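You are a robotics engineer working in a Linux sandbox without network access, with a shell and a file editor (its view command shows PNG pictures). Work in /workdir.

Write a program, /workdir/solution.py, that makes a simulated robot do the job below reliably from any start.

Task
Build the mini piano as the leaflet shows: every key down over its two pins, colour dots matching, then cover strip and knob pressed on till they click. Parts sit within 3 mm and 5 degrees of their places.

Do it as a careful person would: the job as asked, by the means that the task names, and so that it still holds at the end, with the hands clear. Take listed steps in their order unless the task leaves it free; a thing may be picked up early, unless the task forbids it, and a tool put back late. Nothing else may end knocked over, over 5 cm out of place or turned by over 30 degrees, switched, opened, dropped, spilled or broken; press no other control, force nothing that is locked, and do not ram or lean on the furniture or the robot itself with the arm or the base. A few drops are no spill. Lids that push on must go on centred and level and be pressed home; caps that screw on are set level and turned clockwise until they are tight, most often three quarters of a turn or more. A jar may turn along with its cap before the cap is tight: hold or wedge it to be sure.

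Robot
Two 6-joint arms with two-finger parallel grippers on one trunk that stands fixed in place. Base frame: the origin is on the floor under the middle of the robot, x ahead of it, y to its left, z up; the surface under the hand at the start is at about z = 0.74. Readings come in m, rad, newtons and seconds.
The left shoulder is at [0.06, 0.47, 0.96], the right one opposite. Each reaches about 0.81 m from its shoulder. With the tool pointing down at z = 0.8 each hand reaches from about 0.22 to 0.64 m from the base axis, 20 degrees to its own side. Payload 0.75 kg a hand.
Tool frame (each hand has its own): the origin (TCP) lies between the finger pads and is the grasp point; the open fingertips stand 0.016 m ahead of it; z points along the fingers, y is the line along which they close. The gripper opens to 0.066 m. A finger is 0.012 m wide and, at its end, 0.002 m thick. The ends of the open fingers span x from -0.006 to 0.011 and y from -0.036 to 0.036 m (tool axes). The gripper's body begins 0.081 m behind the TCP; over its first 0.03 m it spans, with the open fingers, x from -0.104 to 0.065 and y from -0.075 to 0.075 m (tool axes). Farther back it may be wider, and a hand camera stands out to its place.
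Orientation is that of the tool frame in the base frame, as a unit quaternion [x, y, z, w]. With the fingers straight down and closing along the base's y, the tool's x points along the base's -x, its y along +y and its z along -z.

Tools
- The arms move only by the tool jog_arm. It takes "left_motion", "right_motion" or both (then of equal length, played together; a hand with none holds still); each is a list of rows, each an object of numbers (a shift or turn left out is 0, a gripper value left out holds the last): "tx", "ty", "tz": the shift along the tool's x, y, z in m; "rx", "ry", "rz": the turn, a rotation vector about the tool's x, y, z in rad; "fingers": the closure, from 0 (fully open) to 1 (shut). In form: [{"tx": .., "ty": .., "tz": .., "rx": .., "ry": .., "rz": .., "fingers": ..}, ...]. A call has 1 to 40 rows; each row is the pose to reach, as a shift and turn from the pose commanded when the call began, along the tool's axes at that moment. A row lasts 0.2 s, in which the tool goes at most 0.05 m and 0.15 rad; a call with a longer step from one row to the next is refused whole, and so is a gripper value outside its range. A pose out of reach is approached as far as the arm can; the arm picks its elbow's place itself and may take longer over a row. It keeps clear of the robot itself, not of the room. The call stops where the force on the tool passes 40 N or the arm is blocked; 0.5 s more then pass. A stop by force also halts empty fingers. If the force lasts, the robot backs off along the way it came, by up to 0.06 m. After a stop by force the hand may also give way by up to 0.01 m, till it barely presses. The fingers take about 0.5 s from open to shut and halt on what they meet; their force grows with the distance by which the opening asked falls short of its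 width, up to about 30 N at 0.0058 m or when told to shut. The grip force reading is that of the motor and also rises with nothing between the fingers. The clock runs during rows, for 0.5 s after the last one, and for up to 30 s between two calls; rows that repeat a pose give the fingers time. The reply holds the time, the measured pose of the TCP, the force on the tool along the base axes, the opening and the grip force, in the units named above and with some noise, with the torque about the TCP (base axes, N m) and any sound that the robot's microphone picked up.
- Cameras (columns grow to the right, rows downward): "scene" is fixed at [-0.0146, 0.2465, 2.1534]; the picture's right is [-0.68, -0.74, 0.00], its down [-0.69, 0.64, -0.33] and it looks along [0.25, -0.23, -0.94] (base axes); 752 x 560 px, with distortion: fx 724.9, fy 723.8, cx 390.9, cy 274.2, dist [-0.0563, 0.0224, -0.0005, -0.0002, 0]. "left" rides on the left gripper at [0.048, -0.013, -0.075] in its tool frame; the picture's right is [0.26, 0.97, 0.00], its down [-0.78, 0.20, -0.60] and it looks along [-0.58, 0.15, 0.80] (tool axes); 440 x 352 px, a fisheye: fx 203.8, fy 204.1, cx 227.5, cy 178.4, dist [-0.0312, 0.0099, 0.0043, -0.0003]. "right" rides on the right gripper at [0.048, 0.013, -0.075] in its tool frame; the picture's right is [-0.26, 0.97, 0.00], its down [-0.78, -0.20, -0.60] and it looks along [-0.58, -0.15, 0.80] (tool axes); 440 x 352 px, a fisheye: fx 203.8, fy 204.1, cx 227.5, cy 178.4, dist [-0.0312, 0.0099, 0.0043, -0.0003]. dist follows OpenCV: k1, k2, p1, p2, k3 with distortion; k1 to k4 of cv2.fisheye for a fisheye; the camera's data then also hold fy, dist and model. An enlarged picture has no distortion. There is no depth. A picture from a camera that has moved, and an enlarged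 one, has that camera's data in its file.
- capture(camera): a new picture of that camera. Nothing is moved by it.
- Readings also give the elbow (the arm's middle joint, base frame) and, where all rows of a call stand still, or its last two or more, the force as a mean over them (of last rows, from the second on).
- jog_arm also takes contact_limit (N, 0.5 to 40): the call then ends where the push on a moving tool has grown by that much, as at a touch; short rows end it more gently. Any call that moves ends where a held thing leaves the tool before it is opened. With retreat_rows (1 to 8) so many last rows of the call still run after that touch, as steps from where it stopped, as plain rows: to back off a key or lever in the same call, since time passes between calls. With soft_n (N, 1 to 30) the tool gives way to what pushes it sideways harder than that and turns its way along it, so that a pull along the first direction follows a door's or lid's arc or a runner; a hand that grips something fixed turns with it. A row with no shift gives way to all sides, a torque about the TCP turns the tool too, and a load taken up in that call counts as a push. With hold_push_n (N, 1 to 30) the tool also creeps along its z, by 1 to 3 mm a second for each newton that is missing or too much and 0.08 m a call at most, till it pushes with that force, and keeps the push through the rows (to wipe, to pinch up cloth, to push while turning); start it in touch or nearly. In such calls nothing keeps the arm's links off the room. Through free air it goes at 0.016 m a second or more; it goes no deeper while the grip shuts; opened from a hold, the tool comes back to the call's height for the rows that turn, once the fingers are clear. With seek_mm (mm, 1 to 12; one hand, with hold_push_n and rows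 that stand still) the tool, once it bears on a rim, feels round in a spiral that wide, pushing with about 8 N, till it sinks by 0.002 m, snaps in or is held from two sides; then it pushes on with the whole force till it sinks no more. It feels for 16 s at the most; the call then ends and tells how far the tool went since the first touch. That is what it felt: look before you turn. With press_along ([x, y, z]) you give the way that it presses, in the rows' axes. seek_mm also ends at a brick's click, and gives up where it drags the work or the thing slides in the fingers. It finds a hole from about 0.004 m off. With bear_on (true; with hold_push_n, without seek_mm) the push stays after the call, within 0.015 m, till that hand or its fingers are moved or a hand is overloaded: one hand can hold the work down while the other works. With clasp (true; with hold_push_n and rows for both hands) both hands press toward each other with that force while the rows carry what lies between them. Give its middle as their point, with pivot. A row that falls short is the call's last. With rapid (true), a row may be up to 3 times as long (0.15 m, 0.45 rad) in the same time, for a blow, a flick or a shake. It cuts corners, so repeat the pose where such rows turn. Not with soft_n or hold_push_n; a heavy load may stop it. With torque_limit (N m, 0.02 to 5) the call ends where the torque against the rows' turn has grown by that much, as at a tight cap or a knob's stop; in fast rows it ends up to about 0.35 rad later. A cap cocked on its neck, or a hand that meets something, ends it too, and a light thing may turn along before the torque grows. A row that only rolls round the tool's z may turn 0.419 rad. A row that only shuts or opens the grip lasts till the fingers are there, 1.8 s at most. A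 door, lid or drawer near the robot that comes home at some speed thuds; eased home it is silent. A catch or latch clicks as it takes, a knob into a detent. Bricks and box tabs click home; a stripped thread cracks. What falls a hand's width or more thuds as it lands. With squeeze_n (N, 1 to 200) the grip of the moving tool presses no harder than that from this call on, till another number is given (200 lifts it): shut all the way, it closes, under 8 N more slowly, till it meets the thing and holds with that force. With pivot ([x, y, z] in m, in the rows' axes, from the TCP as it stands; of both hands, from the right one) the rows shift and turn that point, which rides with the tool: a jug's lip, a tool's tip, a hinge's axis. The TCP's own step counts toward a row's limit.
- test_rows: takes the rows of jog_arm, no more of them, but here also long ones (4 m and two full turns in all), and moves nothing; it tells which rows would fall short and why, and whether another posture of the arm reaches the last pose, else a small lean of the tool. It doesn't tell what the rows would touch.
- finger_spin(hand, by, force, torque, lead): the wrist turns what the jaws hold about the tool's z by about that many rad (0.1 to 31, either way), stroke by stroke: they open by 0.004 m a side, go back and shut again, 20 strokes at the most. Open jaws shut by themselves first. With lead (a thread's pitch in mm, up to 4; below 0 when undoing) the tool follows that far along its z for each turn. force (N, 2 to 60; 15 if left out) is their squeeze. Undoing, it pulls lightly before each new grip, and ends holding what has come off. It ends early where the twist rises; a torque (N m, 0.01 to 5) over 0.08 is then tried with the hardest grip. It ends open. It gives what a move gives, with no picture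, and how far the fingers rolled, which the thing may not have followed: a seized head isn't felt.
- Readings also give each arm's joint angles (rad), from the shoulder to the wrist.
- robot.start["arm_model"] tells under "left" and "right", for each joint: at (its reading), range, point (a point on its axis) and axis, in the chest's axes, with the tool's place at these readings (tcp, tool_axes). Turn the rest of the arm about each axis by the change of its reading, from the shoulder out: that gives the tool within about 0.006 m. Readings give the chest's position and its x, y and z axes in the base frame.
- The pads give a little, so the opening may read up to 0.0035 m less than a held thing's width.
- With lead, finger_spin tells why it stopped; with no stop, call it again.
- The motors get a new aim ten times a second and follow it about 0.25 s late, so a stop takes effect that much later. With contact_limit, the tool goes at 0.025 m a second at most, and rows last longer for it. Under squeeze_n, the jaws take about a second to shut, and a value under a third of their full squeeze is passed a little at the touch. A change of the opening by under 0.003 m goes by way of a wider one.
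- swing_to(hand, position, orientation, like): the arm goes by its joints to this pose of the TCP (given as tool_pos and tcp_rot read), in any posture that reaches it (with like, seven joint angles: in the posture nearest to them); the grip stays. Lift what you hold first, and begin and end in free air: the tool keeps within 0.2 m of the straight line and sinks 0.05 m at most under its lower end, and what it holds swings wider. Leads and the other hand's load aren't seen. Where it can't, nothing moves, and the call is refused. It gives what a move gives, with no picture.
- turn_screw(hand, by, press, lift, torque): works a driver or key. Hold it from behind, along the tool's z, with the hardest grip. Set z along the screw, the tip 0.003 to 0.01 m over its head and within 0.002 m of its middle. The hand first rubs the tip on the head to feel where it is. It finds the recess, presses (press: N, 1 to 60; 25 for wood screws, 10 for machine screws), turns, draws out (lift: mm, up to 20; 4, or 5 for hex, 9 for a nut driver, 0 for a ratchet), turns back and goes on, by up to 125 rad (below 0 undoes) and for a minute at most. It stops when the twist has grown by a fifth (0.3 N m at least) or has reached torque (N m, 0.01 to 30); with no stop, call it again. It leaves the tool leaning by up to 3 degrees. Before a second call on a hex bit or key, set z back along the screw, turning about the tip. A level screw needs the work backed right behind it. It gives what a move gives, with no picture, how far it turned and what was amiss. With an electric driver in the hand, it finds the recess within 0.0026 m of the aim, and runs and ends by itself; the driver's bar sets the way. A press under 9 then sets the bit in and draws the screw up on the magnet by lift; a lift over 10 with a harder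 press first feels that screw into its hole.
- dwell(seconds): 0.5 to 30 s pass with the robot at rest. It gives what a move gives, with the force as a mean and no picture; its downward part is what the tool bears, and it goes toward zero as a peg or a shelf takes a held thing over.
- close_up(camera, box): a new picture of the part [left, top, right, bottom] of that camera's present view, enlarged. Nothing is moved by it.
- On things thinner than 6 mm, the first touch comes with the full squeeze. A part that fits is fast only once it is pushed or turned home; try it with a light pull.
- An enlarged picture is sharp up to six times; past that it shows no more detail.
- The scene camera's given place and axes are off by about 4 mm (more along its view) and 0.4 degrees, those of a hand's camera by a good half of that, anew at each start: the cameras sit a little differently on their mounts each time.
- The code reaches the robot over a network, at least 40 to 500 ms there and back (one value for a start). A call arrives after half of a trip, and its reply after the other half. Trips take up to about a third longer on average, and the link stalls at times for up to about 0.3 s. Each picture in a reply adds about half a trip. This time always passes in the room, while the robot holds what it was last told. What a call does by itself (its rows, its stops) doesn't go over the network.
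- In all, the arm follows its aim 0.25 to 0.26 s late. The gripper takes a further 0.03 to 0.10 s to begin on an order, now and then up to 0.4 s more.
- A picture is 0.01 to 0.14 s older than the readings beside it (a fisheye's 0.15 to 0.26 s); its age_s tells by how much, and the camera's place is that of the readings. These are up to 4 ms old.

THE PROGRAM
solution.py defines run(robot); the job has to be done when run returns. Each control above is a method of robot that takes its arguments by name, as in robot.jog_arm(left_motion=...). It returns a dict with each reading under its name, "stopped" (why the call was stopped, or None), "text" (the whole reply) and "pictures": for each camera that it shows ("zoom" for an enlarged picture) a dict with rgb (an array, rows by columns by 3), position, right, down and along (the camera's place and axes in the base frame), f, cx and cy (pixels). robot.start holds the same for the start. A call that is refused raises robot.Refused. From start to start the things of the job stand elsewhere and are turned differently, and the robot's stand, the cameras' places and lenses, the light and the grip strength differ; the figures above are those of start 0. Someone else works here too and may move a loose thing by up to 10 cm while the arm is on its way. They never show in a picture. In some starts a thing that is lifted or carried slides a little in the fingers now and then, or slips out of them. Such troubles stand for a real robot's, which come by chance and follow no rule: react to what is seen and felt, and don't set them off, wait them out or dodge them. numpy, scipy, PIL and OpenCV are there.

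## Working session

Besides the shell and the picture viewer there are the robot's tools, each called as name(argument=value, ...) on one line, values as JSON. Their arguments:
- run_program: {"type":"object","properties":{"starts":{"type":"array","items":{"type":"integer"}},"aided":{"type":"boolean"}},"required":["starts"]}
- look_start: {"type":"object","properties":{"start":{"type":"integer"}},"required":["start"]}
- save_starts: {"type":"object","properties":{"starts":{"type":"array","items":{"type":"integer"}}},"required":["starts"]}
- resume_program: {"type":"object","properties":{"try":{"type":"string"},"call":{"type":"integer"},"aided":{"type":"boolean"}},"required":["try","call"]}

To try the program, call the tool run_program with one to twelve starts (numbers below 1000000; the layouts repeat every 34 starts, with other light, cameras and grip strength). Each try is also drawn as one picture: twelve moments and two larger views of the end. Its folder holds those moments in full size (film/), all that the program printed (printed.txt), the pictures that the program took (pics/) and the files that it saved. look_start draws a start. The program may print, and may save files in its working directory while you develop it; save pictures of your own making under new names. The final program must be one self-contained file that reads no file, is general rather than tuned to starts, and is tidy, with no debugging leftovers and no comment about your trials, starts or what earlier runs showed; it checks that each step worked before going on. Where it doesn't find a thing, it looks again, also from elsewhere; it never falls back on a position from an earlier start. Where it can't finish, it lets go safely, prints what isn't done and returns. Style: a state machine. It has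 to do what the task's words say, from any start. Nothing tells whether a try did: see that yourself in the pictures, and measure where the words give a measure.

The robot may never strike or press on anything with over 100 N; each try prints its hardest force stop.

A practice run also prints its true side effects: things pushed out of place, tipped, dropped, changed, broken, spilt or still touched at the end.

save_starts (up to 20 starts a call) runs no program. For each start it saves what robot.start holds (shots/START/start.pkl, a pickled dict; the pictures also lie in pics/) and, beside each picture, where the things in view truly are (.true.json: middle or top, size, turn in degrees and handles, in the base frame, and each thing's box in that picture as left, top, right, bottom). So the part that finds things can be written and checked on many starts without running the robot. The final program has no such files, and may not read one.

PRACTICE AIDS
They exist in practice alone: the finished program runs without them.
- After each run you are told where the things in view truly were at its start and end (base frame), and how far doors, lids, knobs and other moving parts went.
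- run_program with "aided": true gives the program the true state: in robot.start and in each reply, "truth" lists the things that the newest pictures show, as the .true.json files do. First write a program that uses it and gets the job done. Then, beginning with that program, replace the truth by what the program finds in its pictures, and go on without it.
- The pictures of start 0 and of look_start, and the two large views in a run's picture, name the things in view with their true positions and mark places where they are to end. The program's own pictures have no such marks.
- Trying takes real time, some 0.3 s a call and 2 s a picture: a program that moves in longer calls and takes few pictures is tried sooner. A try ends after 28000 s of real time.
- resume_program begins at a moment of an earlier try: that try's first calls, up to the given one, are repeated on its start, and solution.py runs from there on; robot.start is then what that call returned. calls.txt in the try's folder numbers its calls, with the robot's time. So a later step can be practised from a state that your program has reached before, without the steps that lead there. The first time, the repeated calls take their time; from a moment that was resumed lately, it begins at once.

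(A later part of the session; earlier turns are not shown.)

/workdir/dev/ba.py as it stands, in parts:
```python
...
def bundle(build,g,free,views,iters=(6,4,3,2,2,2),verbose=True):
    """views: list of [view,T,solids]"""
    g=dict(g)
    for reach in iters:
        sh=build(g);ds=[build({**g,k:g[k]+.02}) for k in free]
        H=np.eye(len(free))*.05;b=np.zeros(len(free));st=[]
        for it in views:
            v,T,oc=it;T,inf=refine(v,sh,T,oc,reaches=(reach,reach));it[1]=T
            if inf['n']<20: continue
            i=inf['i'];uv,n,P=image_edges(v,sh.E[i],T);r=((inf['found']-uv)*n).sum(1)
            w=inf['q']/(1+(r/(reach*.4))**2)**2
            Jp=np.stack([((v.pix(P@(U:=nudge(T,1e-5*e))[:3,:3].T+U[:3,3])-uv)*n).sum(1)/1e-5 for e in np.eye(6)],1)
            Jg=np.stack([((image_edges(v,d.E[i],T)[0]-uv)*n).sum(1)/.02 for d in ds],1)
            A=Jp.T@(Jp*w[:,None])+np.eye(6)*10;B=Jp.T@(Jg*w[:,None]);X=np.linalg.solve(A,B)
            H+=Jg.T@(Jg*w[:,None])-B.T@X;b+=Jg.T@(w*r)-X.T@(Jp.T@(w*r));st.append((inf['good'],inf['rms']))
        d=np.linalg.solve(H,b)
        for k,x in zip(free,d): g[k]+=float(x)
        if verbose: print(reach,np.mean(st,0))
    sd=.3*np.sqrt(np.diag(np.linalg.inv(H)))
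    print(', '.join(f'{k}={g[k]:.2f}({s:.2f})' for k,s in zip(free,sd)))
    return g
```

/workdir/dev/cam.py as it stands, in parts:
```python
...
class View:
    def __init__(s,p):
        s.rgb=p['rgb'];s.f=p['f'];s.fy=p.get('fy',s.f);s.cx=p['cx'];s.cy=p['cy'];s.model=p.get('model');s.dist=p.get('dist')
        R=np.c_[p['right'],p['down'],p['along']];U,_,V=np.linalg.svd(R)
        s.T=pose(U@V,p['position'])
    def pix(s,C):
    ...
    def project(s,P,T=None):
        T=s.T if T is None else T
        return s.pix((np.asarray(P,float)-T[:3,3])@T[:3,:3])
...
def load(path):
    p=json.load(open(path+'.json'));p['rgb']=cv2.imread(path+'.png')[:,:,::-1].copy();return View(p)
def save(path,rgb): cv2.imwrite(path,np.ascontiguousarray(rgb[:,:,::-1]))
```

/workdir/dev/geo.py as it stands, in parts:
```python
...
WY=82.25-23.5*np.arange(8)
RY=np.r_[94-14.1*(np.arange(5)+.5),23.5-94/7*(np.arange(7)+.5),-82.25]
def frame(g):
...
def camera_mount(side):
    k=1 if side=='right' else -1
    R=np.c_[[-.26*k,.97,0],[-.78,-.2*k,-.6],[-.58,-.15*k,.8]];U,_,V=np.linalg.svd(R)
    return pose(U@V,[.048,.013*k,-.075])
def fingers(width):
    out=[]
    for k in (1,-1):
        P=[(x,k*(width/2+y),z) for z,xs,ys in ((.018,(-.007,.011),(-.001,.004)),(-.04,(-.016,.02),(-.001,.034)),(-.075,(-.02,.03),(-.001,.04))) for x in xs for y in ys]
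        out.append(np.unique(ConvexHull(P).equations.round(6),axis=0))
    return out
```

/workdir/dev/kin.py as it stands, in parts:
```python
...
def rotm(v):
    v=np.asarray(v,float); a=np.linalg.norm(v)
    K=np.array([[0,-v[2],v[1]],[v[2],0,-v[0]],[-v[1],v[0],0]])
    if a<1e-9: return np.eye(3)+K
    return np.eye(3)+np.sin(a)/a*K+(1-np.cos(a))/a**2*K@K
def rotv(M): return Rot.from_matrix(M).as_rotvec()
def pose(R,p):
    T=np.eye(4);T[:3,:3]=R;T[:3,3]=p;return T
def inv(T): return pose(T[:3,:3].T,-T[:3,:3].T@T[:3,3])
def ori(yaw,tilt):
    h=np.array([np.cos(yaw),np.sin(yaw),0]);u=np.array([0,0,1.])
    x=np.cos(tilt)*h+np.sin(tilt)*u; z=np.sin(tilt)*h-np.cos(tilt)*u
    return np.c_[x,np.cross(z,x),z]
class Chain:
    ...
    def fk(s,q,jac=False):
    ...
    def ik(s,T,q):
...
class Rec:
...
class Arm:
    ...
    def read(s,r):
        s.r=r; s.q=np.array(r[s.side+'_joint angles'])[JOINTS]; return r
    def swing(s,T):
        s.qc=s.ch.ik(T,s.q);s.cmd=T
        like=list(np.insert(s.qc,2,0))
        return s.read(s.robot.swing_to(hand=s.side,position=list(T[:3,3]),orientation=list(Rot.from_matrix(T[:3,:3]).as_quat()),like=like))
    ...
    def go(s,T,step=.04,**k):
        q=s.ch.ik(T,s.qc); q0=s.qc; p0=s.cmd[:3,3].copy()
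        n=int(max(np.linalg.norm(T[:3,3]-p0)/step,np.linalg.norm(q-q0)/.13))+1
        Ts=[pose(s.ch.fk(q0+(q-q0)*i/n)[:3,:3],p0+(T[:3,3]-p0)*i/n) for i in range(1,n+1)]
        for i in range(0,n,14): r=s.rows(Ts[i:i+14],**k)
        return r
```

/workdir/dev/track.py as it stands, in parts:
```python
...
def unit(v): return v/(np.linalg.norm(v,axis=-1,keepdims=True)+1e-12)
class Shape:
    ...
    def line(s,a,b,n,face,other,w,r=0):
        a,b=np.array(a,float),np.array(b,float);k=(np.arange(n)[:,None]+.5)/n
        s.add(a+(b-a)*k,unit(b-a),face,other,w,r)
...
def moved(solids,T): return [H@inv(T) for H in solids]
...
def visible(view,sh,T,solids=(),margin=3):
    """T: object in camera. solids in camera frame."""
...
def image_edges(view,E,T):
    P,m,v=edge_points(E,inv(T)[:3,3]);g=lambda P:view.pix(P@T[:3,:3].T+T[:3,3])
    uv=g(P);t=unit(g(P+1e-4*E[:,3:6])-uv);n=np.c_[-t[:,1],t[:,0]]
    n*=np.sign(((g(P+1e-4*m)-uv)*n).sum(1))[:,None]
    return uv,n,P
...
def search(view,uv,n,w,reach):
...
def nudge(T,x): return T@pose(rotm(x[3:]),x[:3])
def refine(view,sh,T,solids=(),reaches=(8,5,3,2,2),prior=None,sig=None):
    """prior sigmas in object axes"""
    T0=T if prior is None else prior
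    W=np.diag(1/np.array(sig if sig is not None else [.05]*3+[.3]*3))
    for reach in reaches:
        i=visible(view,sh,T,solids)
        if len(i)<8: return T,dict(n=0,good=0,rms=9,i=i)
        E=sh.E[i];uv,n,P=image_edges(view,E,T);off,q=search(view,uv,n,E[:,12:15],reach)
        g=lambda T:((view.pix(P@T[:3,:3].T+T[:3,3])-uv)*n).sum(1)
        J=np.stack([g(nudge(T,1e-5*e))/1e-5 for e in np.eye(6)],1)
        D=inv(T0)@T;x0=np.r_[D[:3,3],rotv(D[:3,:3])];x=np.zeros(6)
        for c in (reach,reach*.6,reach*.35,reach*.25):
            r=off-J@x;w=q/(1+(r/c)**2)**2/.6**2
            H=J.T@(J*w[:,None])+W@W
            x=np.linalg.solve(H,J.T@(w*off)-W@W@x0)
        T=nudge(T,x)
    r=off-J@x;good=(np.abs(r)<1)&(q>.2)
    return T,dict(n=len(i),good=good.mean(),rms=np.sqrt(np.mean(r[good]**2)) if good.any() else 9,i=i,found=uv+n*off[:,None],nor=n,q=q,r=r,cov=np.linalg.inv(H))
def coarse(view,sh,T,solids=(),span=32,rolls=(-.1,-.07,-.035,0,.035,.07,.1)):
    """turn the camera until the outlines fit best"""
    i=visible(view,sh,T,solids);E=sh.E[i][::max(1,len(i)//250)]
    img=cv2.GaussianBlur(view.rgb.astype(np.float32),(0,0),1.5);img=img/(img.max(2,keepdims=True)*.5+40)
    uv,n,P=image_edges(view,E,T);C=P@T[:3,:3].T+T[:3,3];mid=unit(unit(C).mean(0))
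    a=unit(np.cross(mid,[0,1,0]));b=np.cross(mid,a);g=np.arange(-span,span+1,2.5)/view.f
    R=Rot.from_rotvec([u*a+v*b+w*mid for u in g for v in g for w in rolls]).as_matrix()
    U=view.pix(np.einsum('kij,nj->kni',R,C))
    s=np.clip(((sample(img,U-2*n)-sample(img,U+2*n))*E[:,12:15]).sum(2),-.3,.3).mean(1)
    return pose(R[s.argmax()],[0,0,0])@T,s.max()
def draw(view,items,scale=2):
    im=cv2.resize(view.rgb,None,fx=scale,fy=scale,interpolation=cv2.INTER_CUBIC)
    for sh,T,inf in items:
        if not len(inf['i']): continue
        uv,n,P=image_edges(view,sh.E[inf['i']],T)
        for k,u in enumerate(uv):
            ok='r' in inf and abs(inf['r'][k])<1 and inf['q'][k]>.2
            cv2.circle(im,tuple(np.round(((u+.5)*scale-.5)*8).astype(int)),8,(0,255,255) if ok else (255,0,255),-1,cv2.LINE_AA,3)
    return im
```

```bash
cd /workdir; python3 - <<'E'
s=open('dev/kin.py').read()
s=s.replace("n=int(max(np.linalg.norm(T[:3,3]-p0)/step,np.linalg.norm(q-q0)/.13))+1","""Rs=[s.ch.fk(q0+(q-q0)*i/10)[:3,:3] for i in range(11)]
        n=int(max(np.linalg.norm(T[:3,3]-p0)/step,10*max(np.linalg.norm(rotv(a.T@b)) for a,b in zip(Rs,Rs[1:]))/.14))+1""")
open('dev/kin.py','w').write(s)
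E
cat > solution.py <<'E'
import sys; sys.path.insert(0,'/workdir/dev')
from cam import *
def run(robot):
    tr=robot.start['truth']
    fr=[t for t in tr if t['name']=='piano frame'][0]['centre']
    robot=Rec(robot)
    L=Arm(robot,'left');Rr=Arm(robot,'right')
    pi=np.pi
    L.swing(pose(ori(pi,0),[.30,.45,1.05])); Rr.swing(pose(ori(pi,0),[.25,-.62,1.05]))
    r=robot.capture(camera='scene');v=View(r['pictures']['scene']);tr=r['truth']
    for dy in (-.065,.065):
        u,w=v.project(np.array(fr)+[0,dy,0]); robot.close_up(camera='scene',box=[u-70,w-56,u+70,w+56])
    def ok(A,T):
        q=A.ch.ik(T,A.qc); return q is not None and abs(q[5])<3.0 and q[4]>.15
    def shot(A,pts=()):
        robot.dwell(seconds=.5)
        v=View(robot.capture(camera=A.side)['pictures'][A.side])
        for P in pts:
            uv=v.project(P);lo=np.maximum(uv.min(0)-12,0);hi=np.minimum(uv.max(0)+12,[440,352])
            if (hi-lo).min()>20: robot.close_up(camera=A.side,box=[*lo,*hi])
    quad=[np.array([[fr[0]+a*sx,fr[1]+b*sy,.77] for a in (0,.08) for b in (0,.127)]) for sx in (1,-1) for sy in (1,-1)]
    if abs(fr[1]+.132)<.01:
        Rr.go(pose(ori(pi,0),[fr[0],fr[1],.92]))
        for dx,dy,z,yaw,tilt in [(0,0,.90,pi,0),(-.08,0,.85,pi,-.3),(0,.0,.89,-pi/2,0),(0,-.08,.87,-pi/2,-.2),(0,0,.89,0,.3),(0.03,0,.87,0,0),(-.04,0,.86,0,.45),(0,.0,.89,pi/2,0)]:
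            T=pose(ori(yaw,tilt),[fr[0]+dx,fr[1]+dy,z])
            if ok(Rr,T): Rr.go(T); shot(Rr,quad)
        Rr.go(pose(ori(pi,0),[fr[0],fr[1],.92]))
        for nm,k in (('black',4),('teal',0),('pink',0),('cover',0),('volume',0)):
            t=[t for t in tr if t['name'].startswith(nm)][k];c=np.array(t['centre']);a=np.radians(t['yaw'])
            P=c+np.array([[x,y,z] for x in(-.5,.5) for y in (-.5,.5) for z in (-.5,.5)])*t['size']@rotm([0,0,a]).T
            for yaw,tilt in ((pi,0),(pi,-.35),(-pi/2,-.1),(0,0),(pi/2,0)):
                R=ori(yaw,tilt);T=pose(R,np.r_[c[:2]+R[:2,0]*(.02-tilt*.12),.83])
                if nm=='volume' and yaw!=pi: continue
                if ok(Rr,T): Rr.go(T); shot(Rr,[P])
    else:
        rng=np.random.default_rng(0)
        for A in (Rr,L):
            A.go(pose(ori(pi,0),[.35,-.05 if A is Rr else .05,.95]));n=0
            while n<(36 if A is Rr else 20):
                yaw=rng.choice([pi,pi,0,0,pi/2,-pi/2])+rng.uniform(-.3,.3);tilt=rng.uniform(-.3,.5);R=ori(yaw,tilt)
                T=pose(R,np.r_[np.array(fr[:2])+R[:2,0]*(.02-tilt*.12)+rng.uniform(-.09,.09,2),rng.uniform(.84,.92)])
                if ok(A,T): A.go(T); shot(A); n+=1
            A.go(pose(ori(pi,0),[.3,-.5 if A is Rr else .5,1.0]))
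    robot.save()
E
```

```text
(no output)
```

run_program(starts=[4,22], aided=true)

```text
start 4: the program ran to its end; ended at 205 s after 157 calls; force stops 0; side effects: none; picture: runs/006_start4/film.png
truly, at the start (base frame, m): red-dot piano key middle [0.378, 0.11, 0.748], turned -91.0 degrees; orange-dot piano key middle [0.525, -0.488, 0.748], turned -89.0 degrees; yellow-dot piano key middle [0.601, 0.184, 0.748], turned 97.0 degrees; green-dot piano key middle [0.367, 0.181, 0.748], turned -75.0 degrees; teal-dot piano key middle [0.559, -0.331, 0.748], turned -99.0 degrees; blue-dot piano key middle [0.43, 0.041, 0.748], turned -100.0 degrees; purple-dot piano key middle [0.604, 0.115, 0.748], turned -109.0 degrees; pink-dot piano key middle [0.31, -0.352, 0.748], turned 170.0 degrees; black piano key middle [0.386, 0.265, 0.753], turned -87.0 degrees; black piano key middle [0.622, -0.103, 0.753], turned -172.0 degrees; black piano key middle [0.6, 0.289, 0.753], turned -81.0 degrees; black piano key middle [0.378, -0.544, 0.753], turned -104.0 degrees; black piano key middle [0.42, -0.336, 0.753], turned -8.0 degrees; cover strip middle [0.318, -0.122, 0.749], turned -95.0 degrees; volume knob middle [0.663, -0.242, 0.749], turned -80.0 degrees; piano frame middle [0.463, -0.132, 0.768], turned -90.0 degrees
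truly, at the end (base frame, m): red-dot piano key middle [0.378, 0.11, 0.748], turned -91.0 degrees; orange-dot piano key middle [0.525, -0.488, 0.748], turned -89.0 degrees; yellow-dot piano key middle [0.601, 0.184, 0.748], turned 97.0 degrees; green-dot piano key middle [0.367, 0.181, 0.748], turned -75.0 degrees; teal-dot piano key middle [0.559, -0.331, 0.748], turned -99.0 degrees; blue-dot piano key middle [0.43, 0.041, 0.748], turned -100.0 degrees; purple-dot piano key middle [0.604, 0.115, 0.748], turned -109.0 degrees; pink-dot piano key middle [0.31, -0.352, 0.748], turned 170.0 degrees; black piano key middle [0.386, 0.265, 0.753], turned -87.0 degrees; black piano key middle [0.622, -0.103, 0.753], turned -172.0 degrees; black piano key middle [0.6, 0.289, 0.753], turned -81.0 degrees; black piano key middle [0.378, -0.544, 0.753], turned -104.0 degrees; black piano key middle [0.42, -0.336, 0.753], turned -8.0 degrees; cover strip middle [0.318, -0.122, 0.749], turned -95.0 degrees; volume knob middle [0.663, -0.242, 0.749], turned -80.0 degrees; piano frame middle [0.463, -0.132, 0.768], turned -90.0 degrees
truly, parts that move: brown mailer right front ear turns from 90 (shut) to 0 (open) degrees: -0 at the start, -0 to -0 on the way, -0 at the end

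start 22: the program ran to its end; ended at 373 s after 215 calls; force stops 1, the hardest at 40 N; side effects: none; picture: runs/006_start22/film.png
truly, at the start (base frame, m): red-dot piano key middle [0.273, 0.262, 0.748], turned 67.0 degrees; orange-dot piano key middle [0.447, -0.305, 0.748], turned -104.0 degrees; yellow-dot piano key middle [0.52, 0.291, 0.748], turned 8.0 degrees; green-dot piano key middle [0.239, 0.154, 0.748], turned -102.0 degrees; teal-dot piano key middle [0.287, -0.376, 0.748], turned -92.0 degrees; blue-dot piano key middle [0.266, 0.076, 0.748], turned -91.0 degrees; purple-dot piano key middle [0.406, 0.171, 0.748], turned -96.0 degrees; pink-dot piano key middle [0.246, -0.29, 0.748], turned -59.0 degrees; black piano key middle [0.508, 0.013, 0.753], turned -126.0 degrees; black piano key middle [0.444, 0.113, 0.753], turned -87.0 degrees; black piano key middle [0.415, 0.276, 0.753], turned -26.0 degrees; black piano key middle [0.49, -0.393, 0.753], turned -79.0 degrees; black piano key middle [0.48, -0.241, 0.753], turned -84.0 degrees; cover strip middle [0.217, -0.082, 0.749], turned -82.0 degrees; volume knob middle [0.535, -0.138, 0.749], turned 171.0 degrees; piano frame middle [0.363, -0.082, 0.768], turned -90.0 degrees
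truly, at the end (base frame, m): red-dot piano key middle [0.273, 0.262, 0.748], turned 67.0 degrees; orange-dot piano key middle [0.447, -0.305, 0.748], turned -104.0 degrees; yellow-dot piano key middle [0.52, 0.291, 0.748], turned 8.0 degrees; green-dot piano key middle [0.239, 0.154, 0.748], turned -102.0 degrees; teal-dot piano key middle [0.287, -0.376, 0.748], turned -92.0 degrees; blue-dot piano key middle [0.266, 0.076, 0.748], turned -91.0 degrees; purple-dot piano key middle [0.406, 0.171, 0.748], turned -96.0 degrees; pink-dot piano key middle [0.246, -0.29, 0.748], turned -59.0 degrees; black piano key middle [0.508, 0.013, 0.753], turned -126.0 degrees; black piano key middle [0.444, 0.113, 0.753], turned -87.0 degrees; black piano key middle [0.415, 0.276, 0.753], turned -26.0 degrees; black piano key middle [0.49, -0.393, 0.753], turned -79.0 degrees; black piano key middle [0.48, -0.241, 0.753], turned -84.0 degrees; cover strip middle [0.217, -0.082, 0.749], turned -82.0 degrees; volume knob middle [0.535, -0.138, 0.749], turned 171.0 degrees; brown mailer right wall top middle [0.315, 0.503, 0.741], turned to 0.0 degrees (shut 90.0, open 0.0)
truly, parts that move: brown mailer right inner wall turns from 90 (shut) to 0 (open) degrees: 0 at the start, 0 to 0 on the way, 0 at the end; brown mailer right wall top turns from 90 (shut) to 0 (open) degrees: 0 at the start, 0 to 0 on the way, 0 at the end
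```

```bash
cd /workdir; cat runs/006_start22/printed.txt | head; python3 - <<'E'
import pickle,numpy as np
st,log=pickle.load(open('runs/006_start22/log.pkl','rb'))
for i,(n,k,r,t) in enumerate(log):
    if r['stopped']: print(i,n,list(k),len(list(k.values())[0]),r['text']); print(log[i-1][2]['text'][:200]); print(log[i-2][2]['right_joint angles'])
st,log=pickle.load(open('runs/006_start4/log.pkl','rb'))
print(''.join(n[0] if n!='close_up' else 'z' for n,k,r,t in log))
z=[(i,r['pictures']['zoom']) for i,(n,k,r,t) in enumerate(log) if n=='close_up']
print([(i,p['rgb'].shape[:2],int(p['f'])) for i,p in z][-24:])
import cv2
ims=[cv2.resize(p['rgb'],(330,330),interpolation=cv2.INTER_AREA) for i,p in z[-20:]]
cv2.imwrite('tmp/a.png',np.vstack([np.hstack(ims[k*5:k*5+5]) for k in range(4)])[:,:,::-1])
E
```

```text
1 swing_to ['hand', 'position', 'orientation', 'like'] 5 t: 4.1
left_tool_pos: [0.3011, 0.4496, 1.0448]
left_tcp_rot: [0.002, 1.0, 0.002, -0.012]
left_wrist_force: [-2.3, 0.3, -1.7]
left_moment: [-0.1, -0.22, -0.02]
left_grip_width: 0.066
left_grip_force: 0.0
left_joint angles: [0.086, -0.37, 0.0, 1.997, -0.002, 1.539, 0.082]
left_elbow: [0.0102, 0.4733, 1.2619]
right_tool_pos: [0.3068, -0.5688, 1.0536]
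right_tcp_rot: [-0.069, 0.997, 0.022, 0.002]
right_wrist_force: [-6.6, 4.1, -4.4]
right_moment: [-0.32, -0.14, -0.05]
right_grip_width: 0.066
right_grip_force: 0.0
right_joint angles: [-0.412, -0.295, 0.0, 1.904, 0.042, 1.552, -0.552]
right_elbow: [0.0311, -0.4595, 1.2648]
chest position: [-0.0, 0.0001, 0.9601]
chest axes: [[1.0, -0.0002, 0.0], [0.0002, 1.0, -0.0002], [0.0, 0.0002, 1.0]]
stops so far: 1, the hardest at 40 N
stopped (right hand): the force on the tool passed its limit at 40 N (the readings are from after the stop); the commanded pose is now the measured one
t: 1.4
left_tool_pos: [0.3025, 0.4482, 1.0456]
left_tcp_rot: [0.002, 1.0, 0.002, -0.011]
left_wrist_force: [9.6, -0.9, 5.7]
left_moment: [0.0, 0.22, 0.0]
left_grip_width: 0.066
left_grip_force: 0.1
le
[-0.023, -0.309, 0.0, 2.11, 0.037, 1.307, -0.168]
ssczzjjdczzzzjdczzzzjdczzzzjdczzzzjdczzzzjdczzzzjdczzzzjjjdczzzzjjdczjdczjdczjdczjjjdczjdczjdczjdczjdczjjjdczjdczjdczjdczjdczjjjdczjdczjdczjdczjdczjjjdczjdcz
[(61, (440, 440), 538), (62, (440, 440), 334), (63, (440, 440), 587), (68, (440, 440), 542), (72, (440, 440), 605), (76, (440, 440), 599), (80, (440, 440), 536), (86, (440, 440), 533), (90, (440, 440), 440), (94, (440, 440), 545), (98, (440, 440), 417), (102, (440, 440), 409), (108, (440, 440), 354), (112, (440, 440), 408), (116, (440, 440), 449), (120, (440, 440), 462), (124, (440, 440), 405), (130, (440, 440), 419), (134, (440, 440), 236), (138, (440, 440), 249), (142, (440, 440), 260), (146, (440, 440), 231), (152, (440, 440), 269), (156, (440, 440), 1404)]
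```

View /workdir/tmp/a.png

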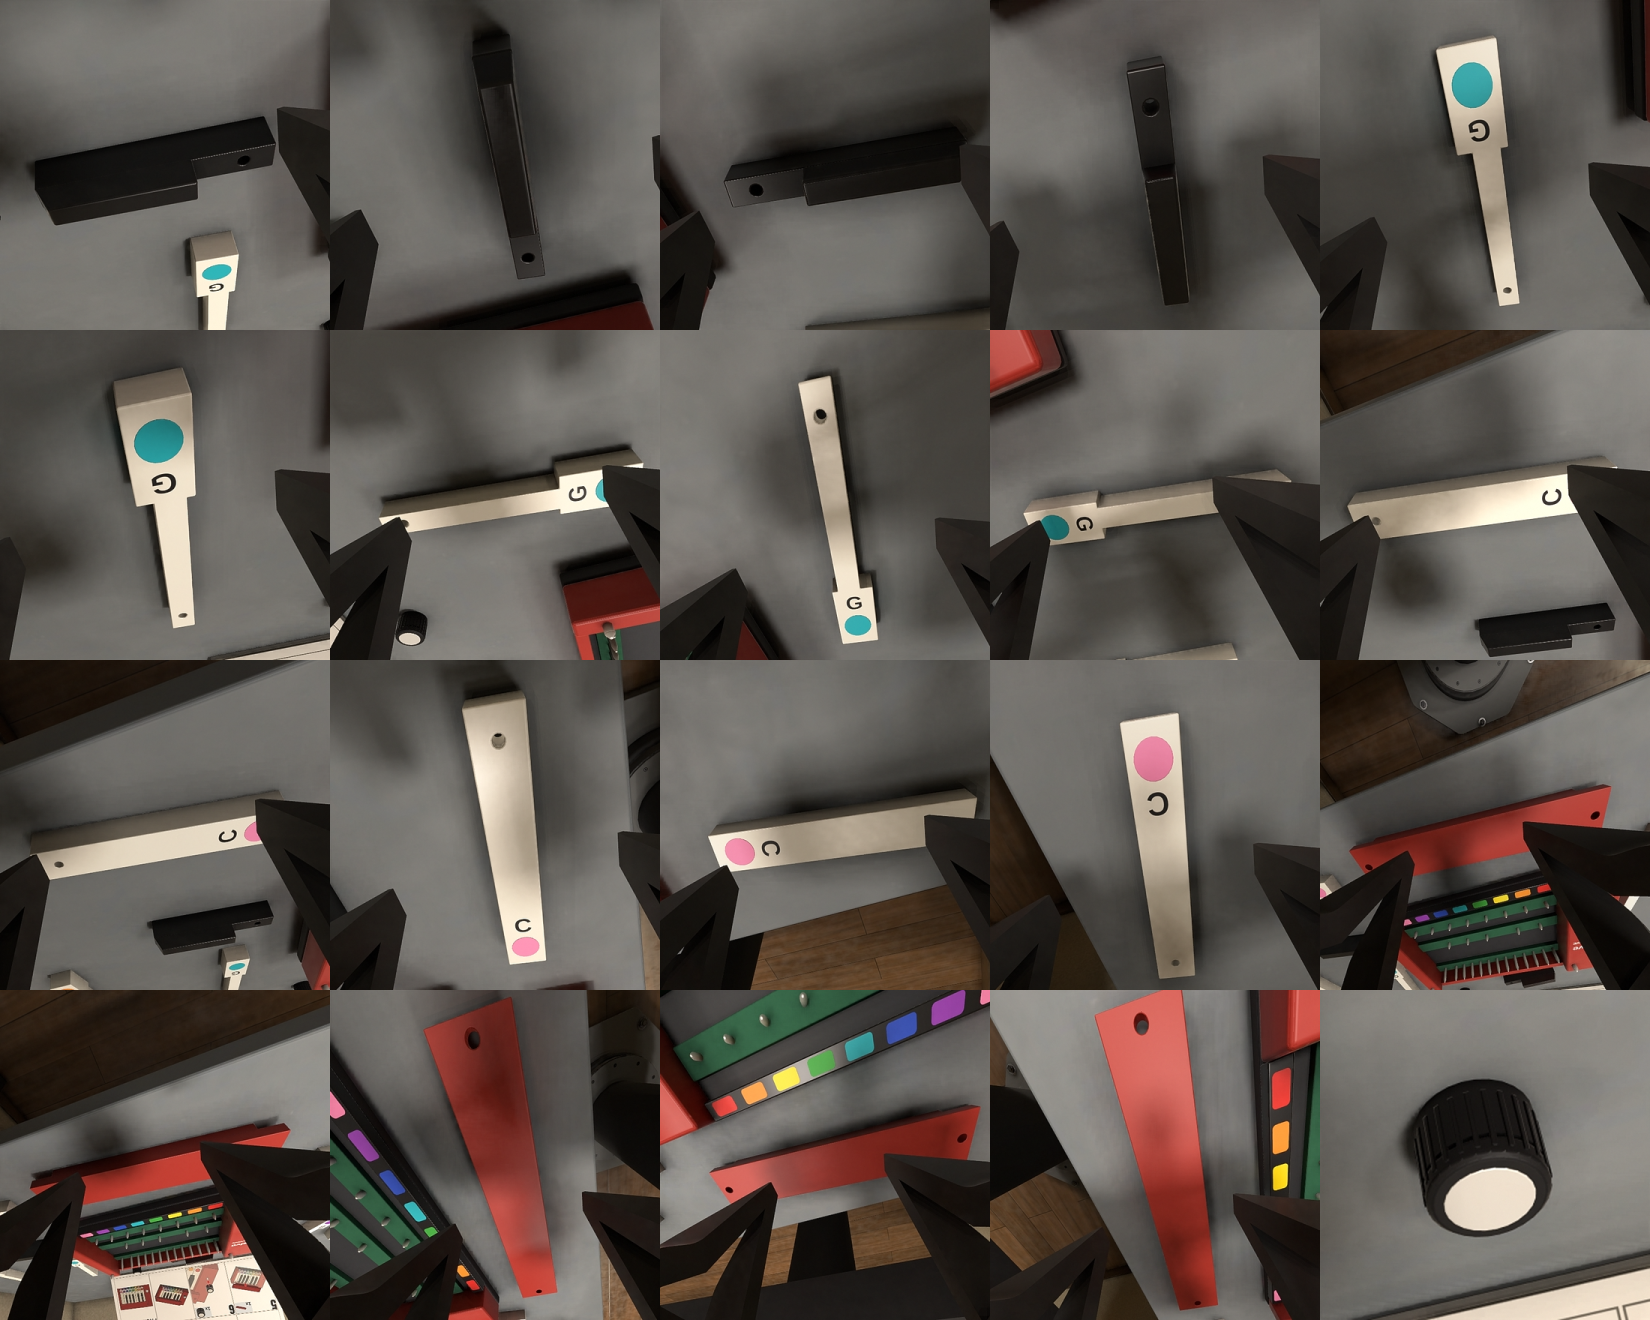

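```bash
cd /workdir
python3 - <<'E'
s=open('dev/track.py').read()
a=s.index('def refine');b=s.index('def coarse')
s=s[:a]+'''def measure(view,sh,T,solids,reach):
    i=visible(view,sh,T,solids)
    if len(i)<2: return None
    E=sh.E[i];uv,n,P=image_edges(view,E,T);off,q=search(view,uv,n,E[:,12:15],reach)
    g=lambda T:((view.pix(P@T[:3,:3].T+T[:3,3])-uv)*n).sum(1)
    J=np.stack([g(nudge(T,1e-5*e))/1e-5 for e in np.eye(6)],1)
    return dict(view=view,i=i,uv=uv,n=n,off=off,q=q,J=J,reach=reach)
def refine(views,sh,T,solids=(),reaches=(8,5,3,2,2),prior=None,sig=None):
    """prior sigmas in object axes; reach in pixels of the first view"""
    if not isinstance(views,list): views=[views]
    T0=T if prior is None else prior
    W=np.diag(1/np.array(sig if sig is not None else [.05]*3+[.3]*3))
    for reach in reaches:
        M=[m for v in views if (m:=measure(v,sh,T,solids,min(14,reach*(v.f/views[0].f)**.6))) is not None]
        if sum(len(m['i']) for m in M)<8: return T,dict(n=0,good=0,rms=9,M=[])
        J,off,q=(np.concatenate([m[k] for m in M]) for k in ('J','off','q'));c0=np.concatenate([m['reach']+0*m['q'] for m in M])
        D=inv(T0)@T;x0=np.r_[D[:3,3],rotv(D[:3,:3])];x=np.zeros(6)
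        for c in (1,.6,.4,.3):
            r=off-J@x;w=q/(1+(r/c/c0)**2)**2/.6**2
            H=J.T@(J*w[:,None])+W@W
            x=np.linalg.solve(H,J.T@(w*off)-W@W@x0)
        T=nudge(T,x)
    for m in M: m['r']=m['off']-m['J']@x
    r=off-J@x;good=(np.abs(r)<c0/reach)&(q>.2)
    return T,dict(n=len(r),good=good.mean(),rms=np.sqrt(np.mean(r[good]**2)) if good.any() else 9,M=M,cov=np.linalg.inv(H))
'''+s[b:]
a=s.index('def draw')
s=s[:a]+'''def draw(view,items,scale=2,gain=1):
    im=cv2.resize((255*(view.rgb/255)**(1/gain)).astype(np.uint8),None,fx=scale,fy=scale,interpolation=cv2.INTER_CUBIC)
    for sh,T,inf in items:
      for m in inf['M']:
        if m['view'] is not view: continue
        uv,n,P=image_edges(view,sh.E[m['i']],T)
        for k,u in enumerate(uv):
            ok=abs(m['r'][k])<1 and m['q'][k]>.2
            cv2.circle(im,tuple(np.round(((u+.5)*scale-.5)*8).astype(int)),8,(0,255,255) if ok else (255,0,255),-1,cv2.LINE_AA,3)
    return im
'''
open('dev/track.py','w').write(s)
s=open('dev/ba.py').read()
a=s.index("            i=inf['i']");b=s.index("            A=Jp")
s=s[:a]+'''            M=inf['M'];r,q,Jp=(np.concatenate([m[k] for m in M]) for k in('r','q','J'));c=np.concatenate([m['reach']+0*m['q'] for m in M])
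            w=q/(1+(r/(c*.35))**2)**2
            Jg=np.concatenate([np.stack([((image_edges(m['view'],d.E[m['i']],T)[0]-image_edges(m['view'],sh.E[m['i']],T)[0])*m['n']).sum(1)/.02 for d in ds],1) for m in M])
'''+s[b:]
s+='''
def groups(path):
    st,log=pickle.load(open(path,'rb'));out=[]
    for n,k,r,t in log:
        if n=='capture': out.append(dict(cam=k['camera'],r=r,views=[View(r['pictures'][k['camera']])]))
        if n=='close_up': out[-1]['views'].append(View(r['pictures']['zoom']))
    return st,out
'''
open('dev/ba.py','w').write(s)
E
cat > tmp/an4.py <<'E'
import sys,glob; sys.path.insert(0,'dev')
from ba import *
np.set_printoptions(precision=2,suppress=True,linewidth=200)
views=[];oc=moved(fingers(.066),inv(camera_mount('right')))
g=dict(G,zr=16.4,zc=42.7,zw=33,xp=-131,pw=8,xr=0,xb=23.3,xa=-137,xw1=23,xw0=15,rp=1.7)
st,gs=groups('runs/006_start4/log.pkl');F=pose(np.eye(3),[.463+.057,-.132-.015,.74]);sh=frame(g)
for q in gs[:9]:
    v=q['views'][0]
    if q['cam']=='scene':
        T,inf=refine(q['views'][1:],sh,inv(v.T)@pose(np.eye(3),F[:3,3]+[-.008,-.001,0]),(),(14,10,8,5,3),sig=[.01]*3+[.02]*3);views.append([q['views'][1:],T,()]);continue
    T,s=coarse(v,sh,inv(v.T)@F,oc);T,inf=refine(v,sh,T,oc,reaches=(8,8,5,5,3,2,2))
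    views.append([q['views'][1:],T,oc])
free=[k for k in G if k not in('zp',)]
g=bundle(frame,g,free,views,iters=(8,6,5,4,3,2,2))
pickle.dump((g,[(v[1]) for v in views]),open('tmp/ba1.pkl','wb'))
sh=frame(g);ims=[]
for k in range(1,9):
    v,T,oc=views[k];T2,inf=refine(gs[k]['views'][0],sh,T,oc,reaches=(2,2));D=T@inv(T2);print('raw vs zoom',D[:3,3]*1e3,np.degrees(rotv(D[:3,:3])),inf['good'],inf['rms'])
for k,j in ((2,0),(3,2),(4,1),(7,0),(7,3),(8,0)):
    v,T,oc=views[k];T,inf=refine(v,sh,T,oc,reaches=(2,));ims.append(draw(v[j],[(sh,T,inf)],1.3))
save('tmp/a.png',np.vstack([np.hstack(ims[:3]),np.hstack(ims[3:])]))
E
time python3 tmp/an4.py
```

```text
8 [0.82 0.42]
6 [0.92 0.3 ]
5 [0.92 0.29]
4 [0.92 0.28]
3 [0.92 0.28]
2 [0.92 0.27]
2 [0.92 0.26]
zr=16.30(0.03), zc=42.65(0.06), zw=32.22(0.05), xm=-65.09(0.02), xf=-103.05(0.02), xp=-130.80(0.02), pl=4.53(0.01), pw=8.03(0.01), rw=8.89(0.01), xr=0.09(0.02), xb=23.92(0.03), xa=-136.84(0.04), yi=95.75(0.03), yl=141.82(0.03), yr=-111.75(0.03), xw0=15.15(0.03), xw1=24.08(0.02), rp=1.93(0.01), xs=4.10(0.02), ys=104.08(0.04), xk=-88.99(0.03), yk=119.13(0.13), rs=2.99(0.01), rk=2.88(0.03), xmr=-64.97(0.02), xfr=-103.00(0.02), rc=2.62(0.11)
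raw vs zoom [ 1.05  0.61 -0.11] [-0.08 -0.1  -0.05] 0.9644012944983819 0.24831282775629554
raw vs zoom [0.54 0.09 0.34] [-0.09 -0.04  0.  ] 0.9630872483221476 0.298106091315076
raw vs zoom [ 0.42 -0.07 -0.47] [-0.05 -0.01  0.06] 0.9283018867924528 0.338020504471753
raw vs zoom [-0.96  0.53 -0.05] [0.04 0.29 0.2 ] 0.7160883280757098 0.3538745864316555
raw vs zoom [ 0.7  -1.06 -0.34] [-0.42  0.1   0.06] 0.9683257918552036 0.27498063375688026
raw vs zoom [ 0.5  -0.58 -0.22] [-0.32  0.06 -0.  ] 0.9230769230769231 0.2831166182605877
raw vs zoom [ 0.62 -0.01  0.09] [-0.04 -0.11  0.03] 0.892 0.2895366228354251
raw vs zoom [ 0.56  0.04 -0.14] [-0.2  -0.   -0.14] 0.9793388429752066 0.27167305158834887
real	0m17.551s
user	0m16.307s
sys	0m1.566s
```

```bash
cd /workdir; cat > tmp/an5.py <<'E'
import sys,glob; sys.path.insert(0,'dev')
from ba import *
np.set_printoptions(precision=2,suppress=True,linewidth=200)
oc=moved(fingers(.066),inv(camera_mount('right')))
g,Ts=pickle.load(open('tmp/ba1.pkl','rb'))
g.update(xm=-65,xf=-103,xr=0,xk=-89,yk=119,ys=104,xs=4,xmr=-65,xfr=-103)
st,gs=groups('runs/006_start4/log.pkl');sh=frame(g)
for k in range(1,9):
    vs=gs[k]['views'];T,inf=refine(vs[1:],sh,Ts[k],oc,reaches=(2,2));Ts[k]=T
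    o=[]
    for v in vs:
        m=measure(v,sh,T,oc,3)
        if m is None or len(m['q'])<40: continue
        A=np.c_[m['n'],((m['uv']-[v.cx,v.cy])*m['n']).sum(1)/200][:,:3 if v is vs[0] else 2];w=m['q']*(np.abs(m['off'])<1.5)
        o.append(np.linalg.lstsq(A*w[:,None],m['off']*w,rcond=None)[0])
    print(*o)
# side-on rectified views of pins
rows=[]
for k,(x,y) in [(2,(0,RY[1])),(2,(0,RY[9])),(7,(0,RY[2])),(7,(0,RY[9])),(2,(-103,WY[1])),(2,(-103,WY[5])),(7,(-103,WY[2])),(3,(-65,RY[8])),(7,(-65,RY[3])),(2,(-89,119)),(8,(-89,119)),(3,(-89,119)),(8,(4,104)),(6,(4,104)),(4,(4,-104)),(6,(4,-104))]:
    T=Ts[k];eye=inv(T)[:3,3];c=np.array([x,y,0])/1e3;h=unit(np.cross(UP,eye-c));z0=10 if abs(y)<100 else 30
    zz,ss=np.meshgrid(np.arange(z0+34,z0,-.08),np.arange(-7,7,.08),indexing='ij');P=c+ss[...,None]*h/1e3+zz[...,None]*UP/1e3
    best=None
    for v in gs[k]['views']:
        uv=v.pix(P@T[:3,:3].T+T[:3,3])
        if uv.min()>-5 and uv.max()<445 and (best is None or v.f>best[0]): best=(v.f,cv2.remap(v.rgb,*np.moveaxis(uv,2,0).astype(np.float32),cv2.INTER_CUBIC))
    im=best[1].copy()
    for z in range(z0,z0+34,2):
        r=int((z0+34-z)/.08);cv2.line(im,(0,r),(30,r),(255,255,0));cv2.putText(im,str(z),(32,r+4),0,.35,(255,255,0))
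    cv2.line(im,(87,0),(87,20),(255,255,0));cv2.putText(im,'%d,%d e%d'%(x,y,np.degrees(np.arcsin(unit(eye-c-[0,0,.03])[2]))),(60,415),0,.4,(255,255,255));rows.append(im)
save('tmp/a.png',np.vstack([np.hstack(rows[:8]),np.hstack(rows[8:])]))
E
time python3 tmp/an5.py
```

```text
[-0.46 -0.67 -0.08] [-0.02 -0.53] [ 0.07 -0.11] [ 0.22 -0.04] [0.1  0.18]
[-0.32 -0.44  0.32] [-0.02  0.07] [0.06 0.07] [ 0.2  -0.11] [ 0.27 -0.09]
[-0.33 -0.07 -0.56] [-0.22  0.26] [-0.02  0.19] [ 0.03 -0.21] [ 0.18 -0.21]
[-0.06 -0.38 -0.22] [0.05 0.09] [-0.05 -0.34] [-0.01 -0.06] [0.02 0.01]
[-0.95 -0.48 -0.06] [-0.91  0.12] [-0.23  0.1 ] [-0.1  -0.02] [0.35 0.09]
[-0.6  -0.52 -0.15] [-0.61 -0.05] [-0.26  0.09] [-0.05  0.04] [0.06 0.13]
[-0.41 -0.06  0.11] [-0.29  0.14] [-0.13 -0.02] [0.08 0.05] [-0.03 -0.06]
[-0.37 -0.75 -0.07] [ 0.18 -0.75] [ 0.06 -0.32] [-0.02  0.08] [-0.13  0.02]Traceback (most recent call last):
  File "/workdir/tmp/an5.py", line 26, in <module>
    im=best[1].copy()
       ~~~~^^^
TypeError: 'NoneType' object is not subscriptable

real	0m2.506s
user	0m2.102s
sys	0m0.596s
```

View /workdir/tmp/a.png

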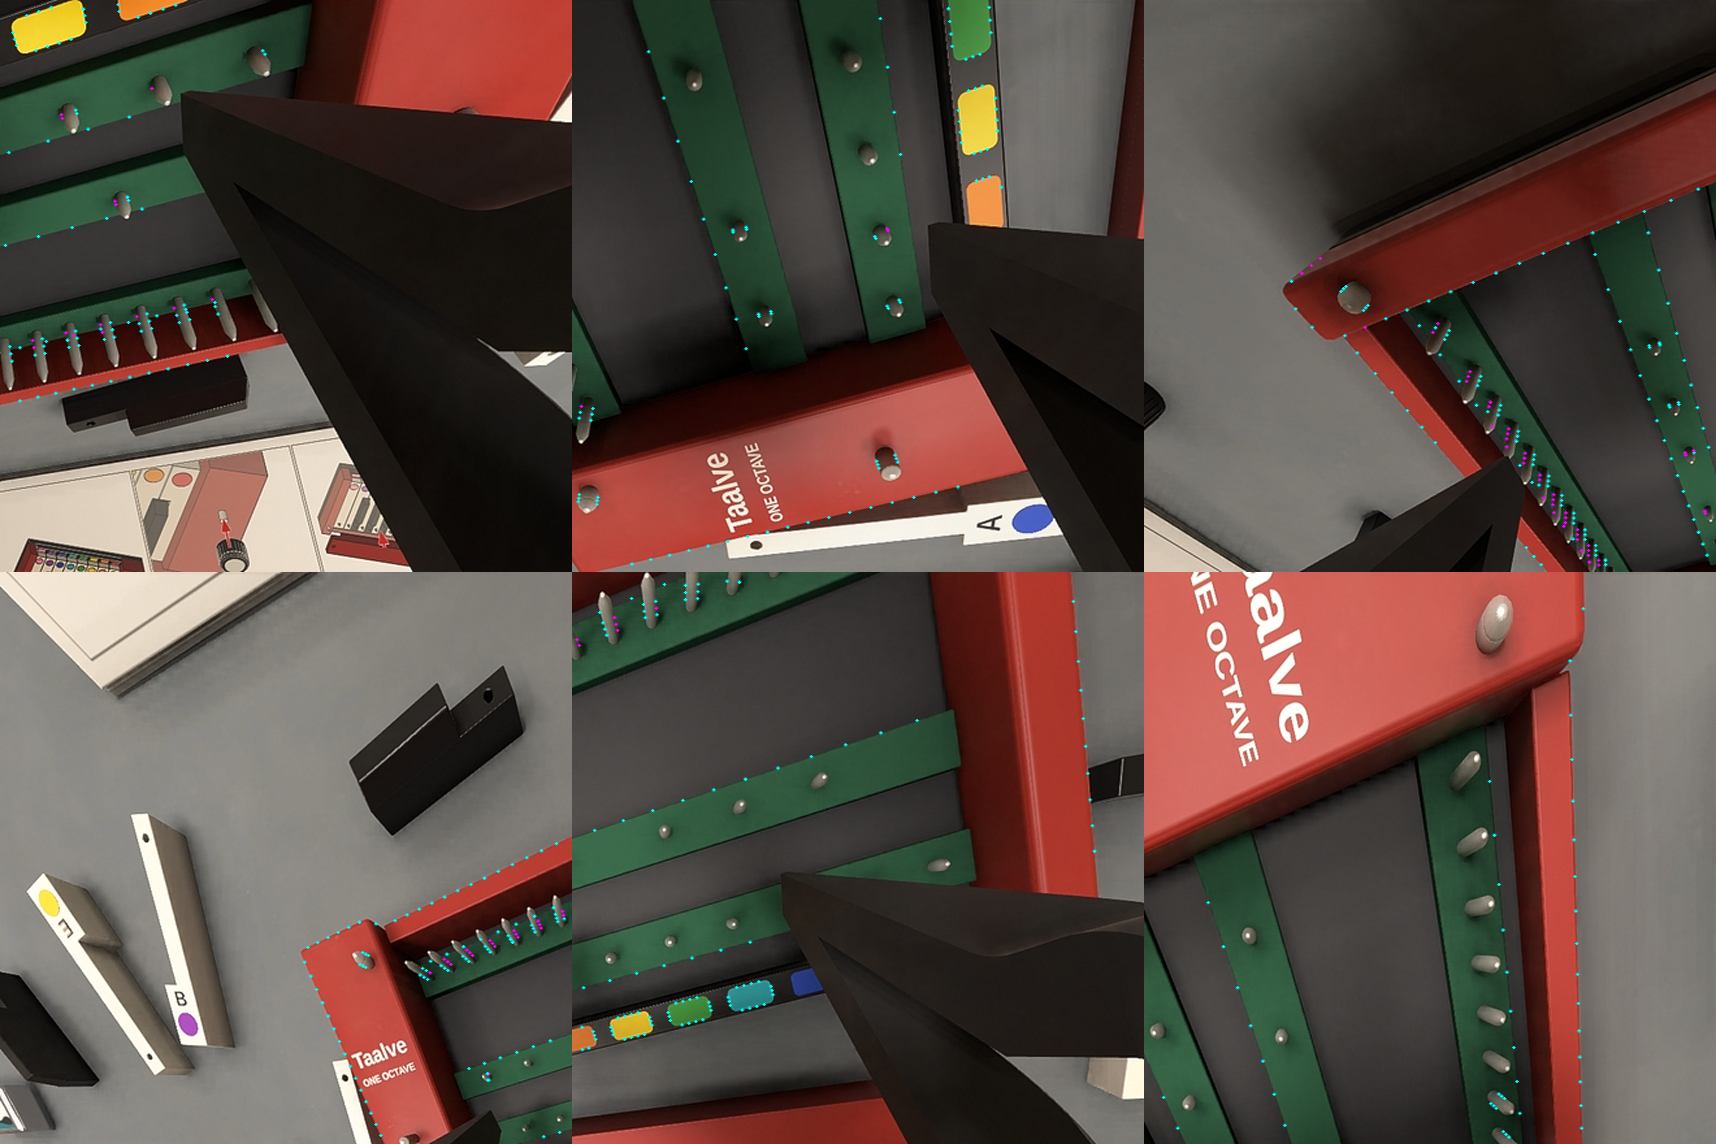

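```bash
cd /workdir; sed -i "s/s.cx=p\['cx'\];s.cy=p\['cy'\]/s.cx=p['cx']-.5;s.cy=p['cy']-.5/" dev/cam.py; python3 tmp/an4.py | tail -9; sed -i 's/if uv.min()>-5 and uv.max()<445 and (best is None or v.f>best\[0\])/if best is None or (uv[200,87].min()>15 and uv[200,87].max()<425 and v.f>best[0])/' tmp/an5.py; python3 tmp/an5.py
```

```text
zr=16.30(0.03), zc=42.66(0.06), zw=32.18(0.05), xm=-65.09(0.02), xf=-103.06(0.02), xp=-130.81(0.02), pl=4.53(0.01), pw=8.03(0.01), rw=8.89(0.01), xr=0.06(0.02), xb=23.92(0.03), xa=-136.87(0.04), yi=95.75(0.03), yl=141.84(0.03), yr=-111.78(0.03), xw0=15.13(0.03), xw1=24.07(0.02), rp=1.93(0.01), xs=4.10(0.02), ys=104.08(0.04), xk=-88.98(0.03), yk=119.16(0.13), rs=2.98(0.01), rk=2.90(0.03), xmr=-64.99(0.02), xfr=-103.01(0.02), rc=2.71(0.11)
raw vs zoom [ 1.23  0.27 -0.26] [-0.07 -0.23 -0.09] 0.964516129032258 0.2514892688167614
raw vs zoom [0.58 0.08 0.32] [-0.01 -0.14  0.  ] 0.9565217391304348 0.2866140471929375
raw vs zoom [ 0.65 -0.2  -0.52] [ 0.01 -0.16  0.03] 0.9348659003831418 0.3442929156358352
raw vs zoom [-0.85  0.66 -0.06] [0.17 0.16 0.2 ] 0.7129337539432177 0.3587093153810351
raw vs zoom [ 0.69 -1.06 -0.41] [-0.34  0.02  0.04] 0.9726027397260274 0.2792631748118612
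raw vs zoom [ 0.48 -0.76 -0.21] [-0.29 -0.02 -0.02] 0.9345454545454546 0.29807640869024116
raw vs zoom [0.92 0.01 0.06] [ 0.02 -0.27  0.02] 0.9043824701195219 0.3117933364096455
raw vs zoom [ 0.64  0.06 -0.16] [-0.1  -0.12 -0.15] 0.9835390946502057 0.2757528365145769
[-0.16 -0.41 -0.17] [-0.07 -0.55] [ 0.08 -0.21] [ 0.29 -0.02] [0.13 0.24]
[-0.01 -0.13  0.33] [-0.08 -0.02] [-0.   -0.05] [0.28 0.03] [ 0.34 -0.01]
[-0.03  0.27 -0.58] [-0.25  0.22] [0.14 0.26] [ 0.02 -0.2 ] [ 0.22 -0.16]
[ 0.14 -0.05 -0.12] [0.02 0.09] [ 0.09 -0.33] [-0.03 -0.07] [0.12 0.  ]
[-0.68 -0.19 -0.08] [-0.91  0.12] [-0.32  0.19] [-0.12 -0.07] [0.29 0.11]
[-0.35 -0.24 -0.15] [-0.56  0.03] [-0.21  0.13] [-0.03 -0.04] [0.09 0.1 ]
[-0.21  0.13  0.04] [-0.19  0.23] [0.01 0.16] [-0.04 -0.08] [-0.11 -0.12]
[-0.04 -0.42 -0.09] [ 0.21 -0.67] [ 0.06 -0.3 ] [0.06 0.1 ] [-0.16 -0.  ]
```

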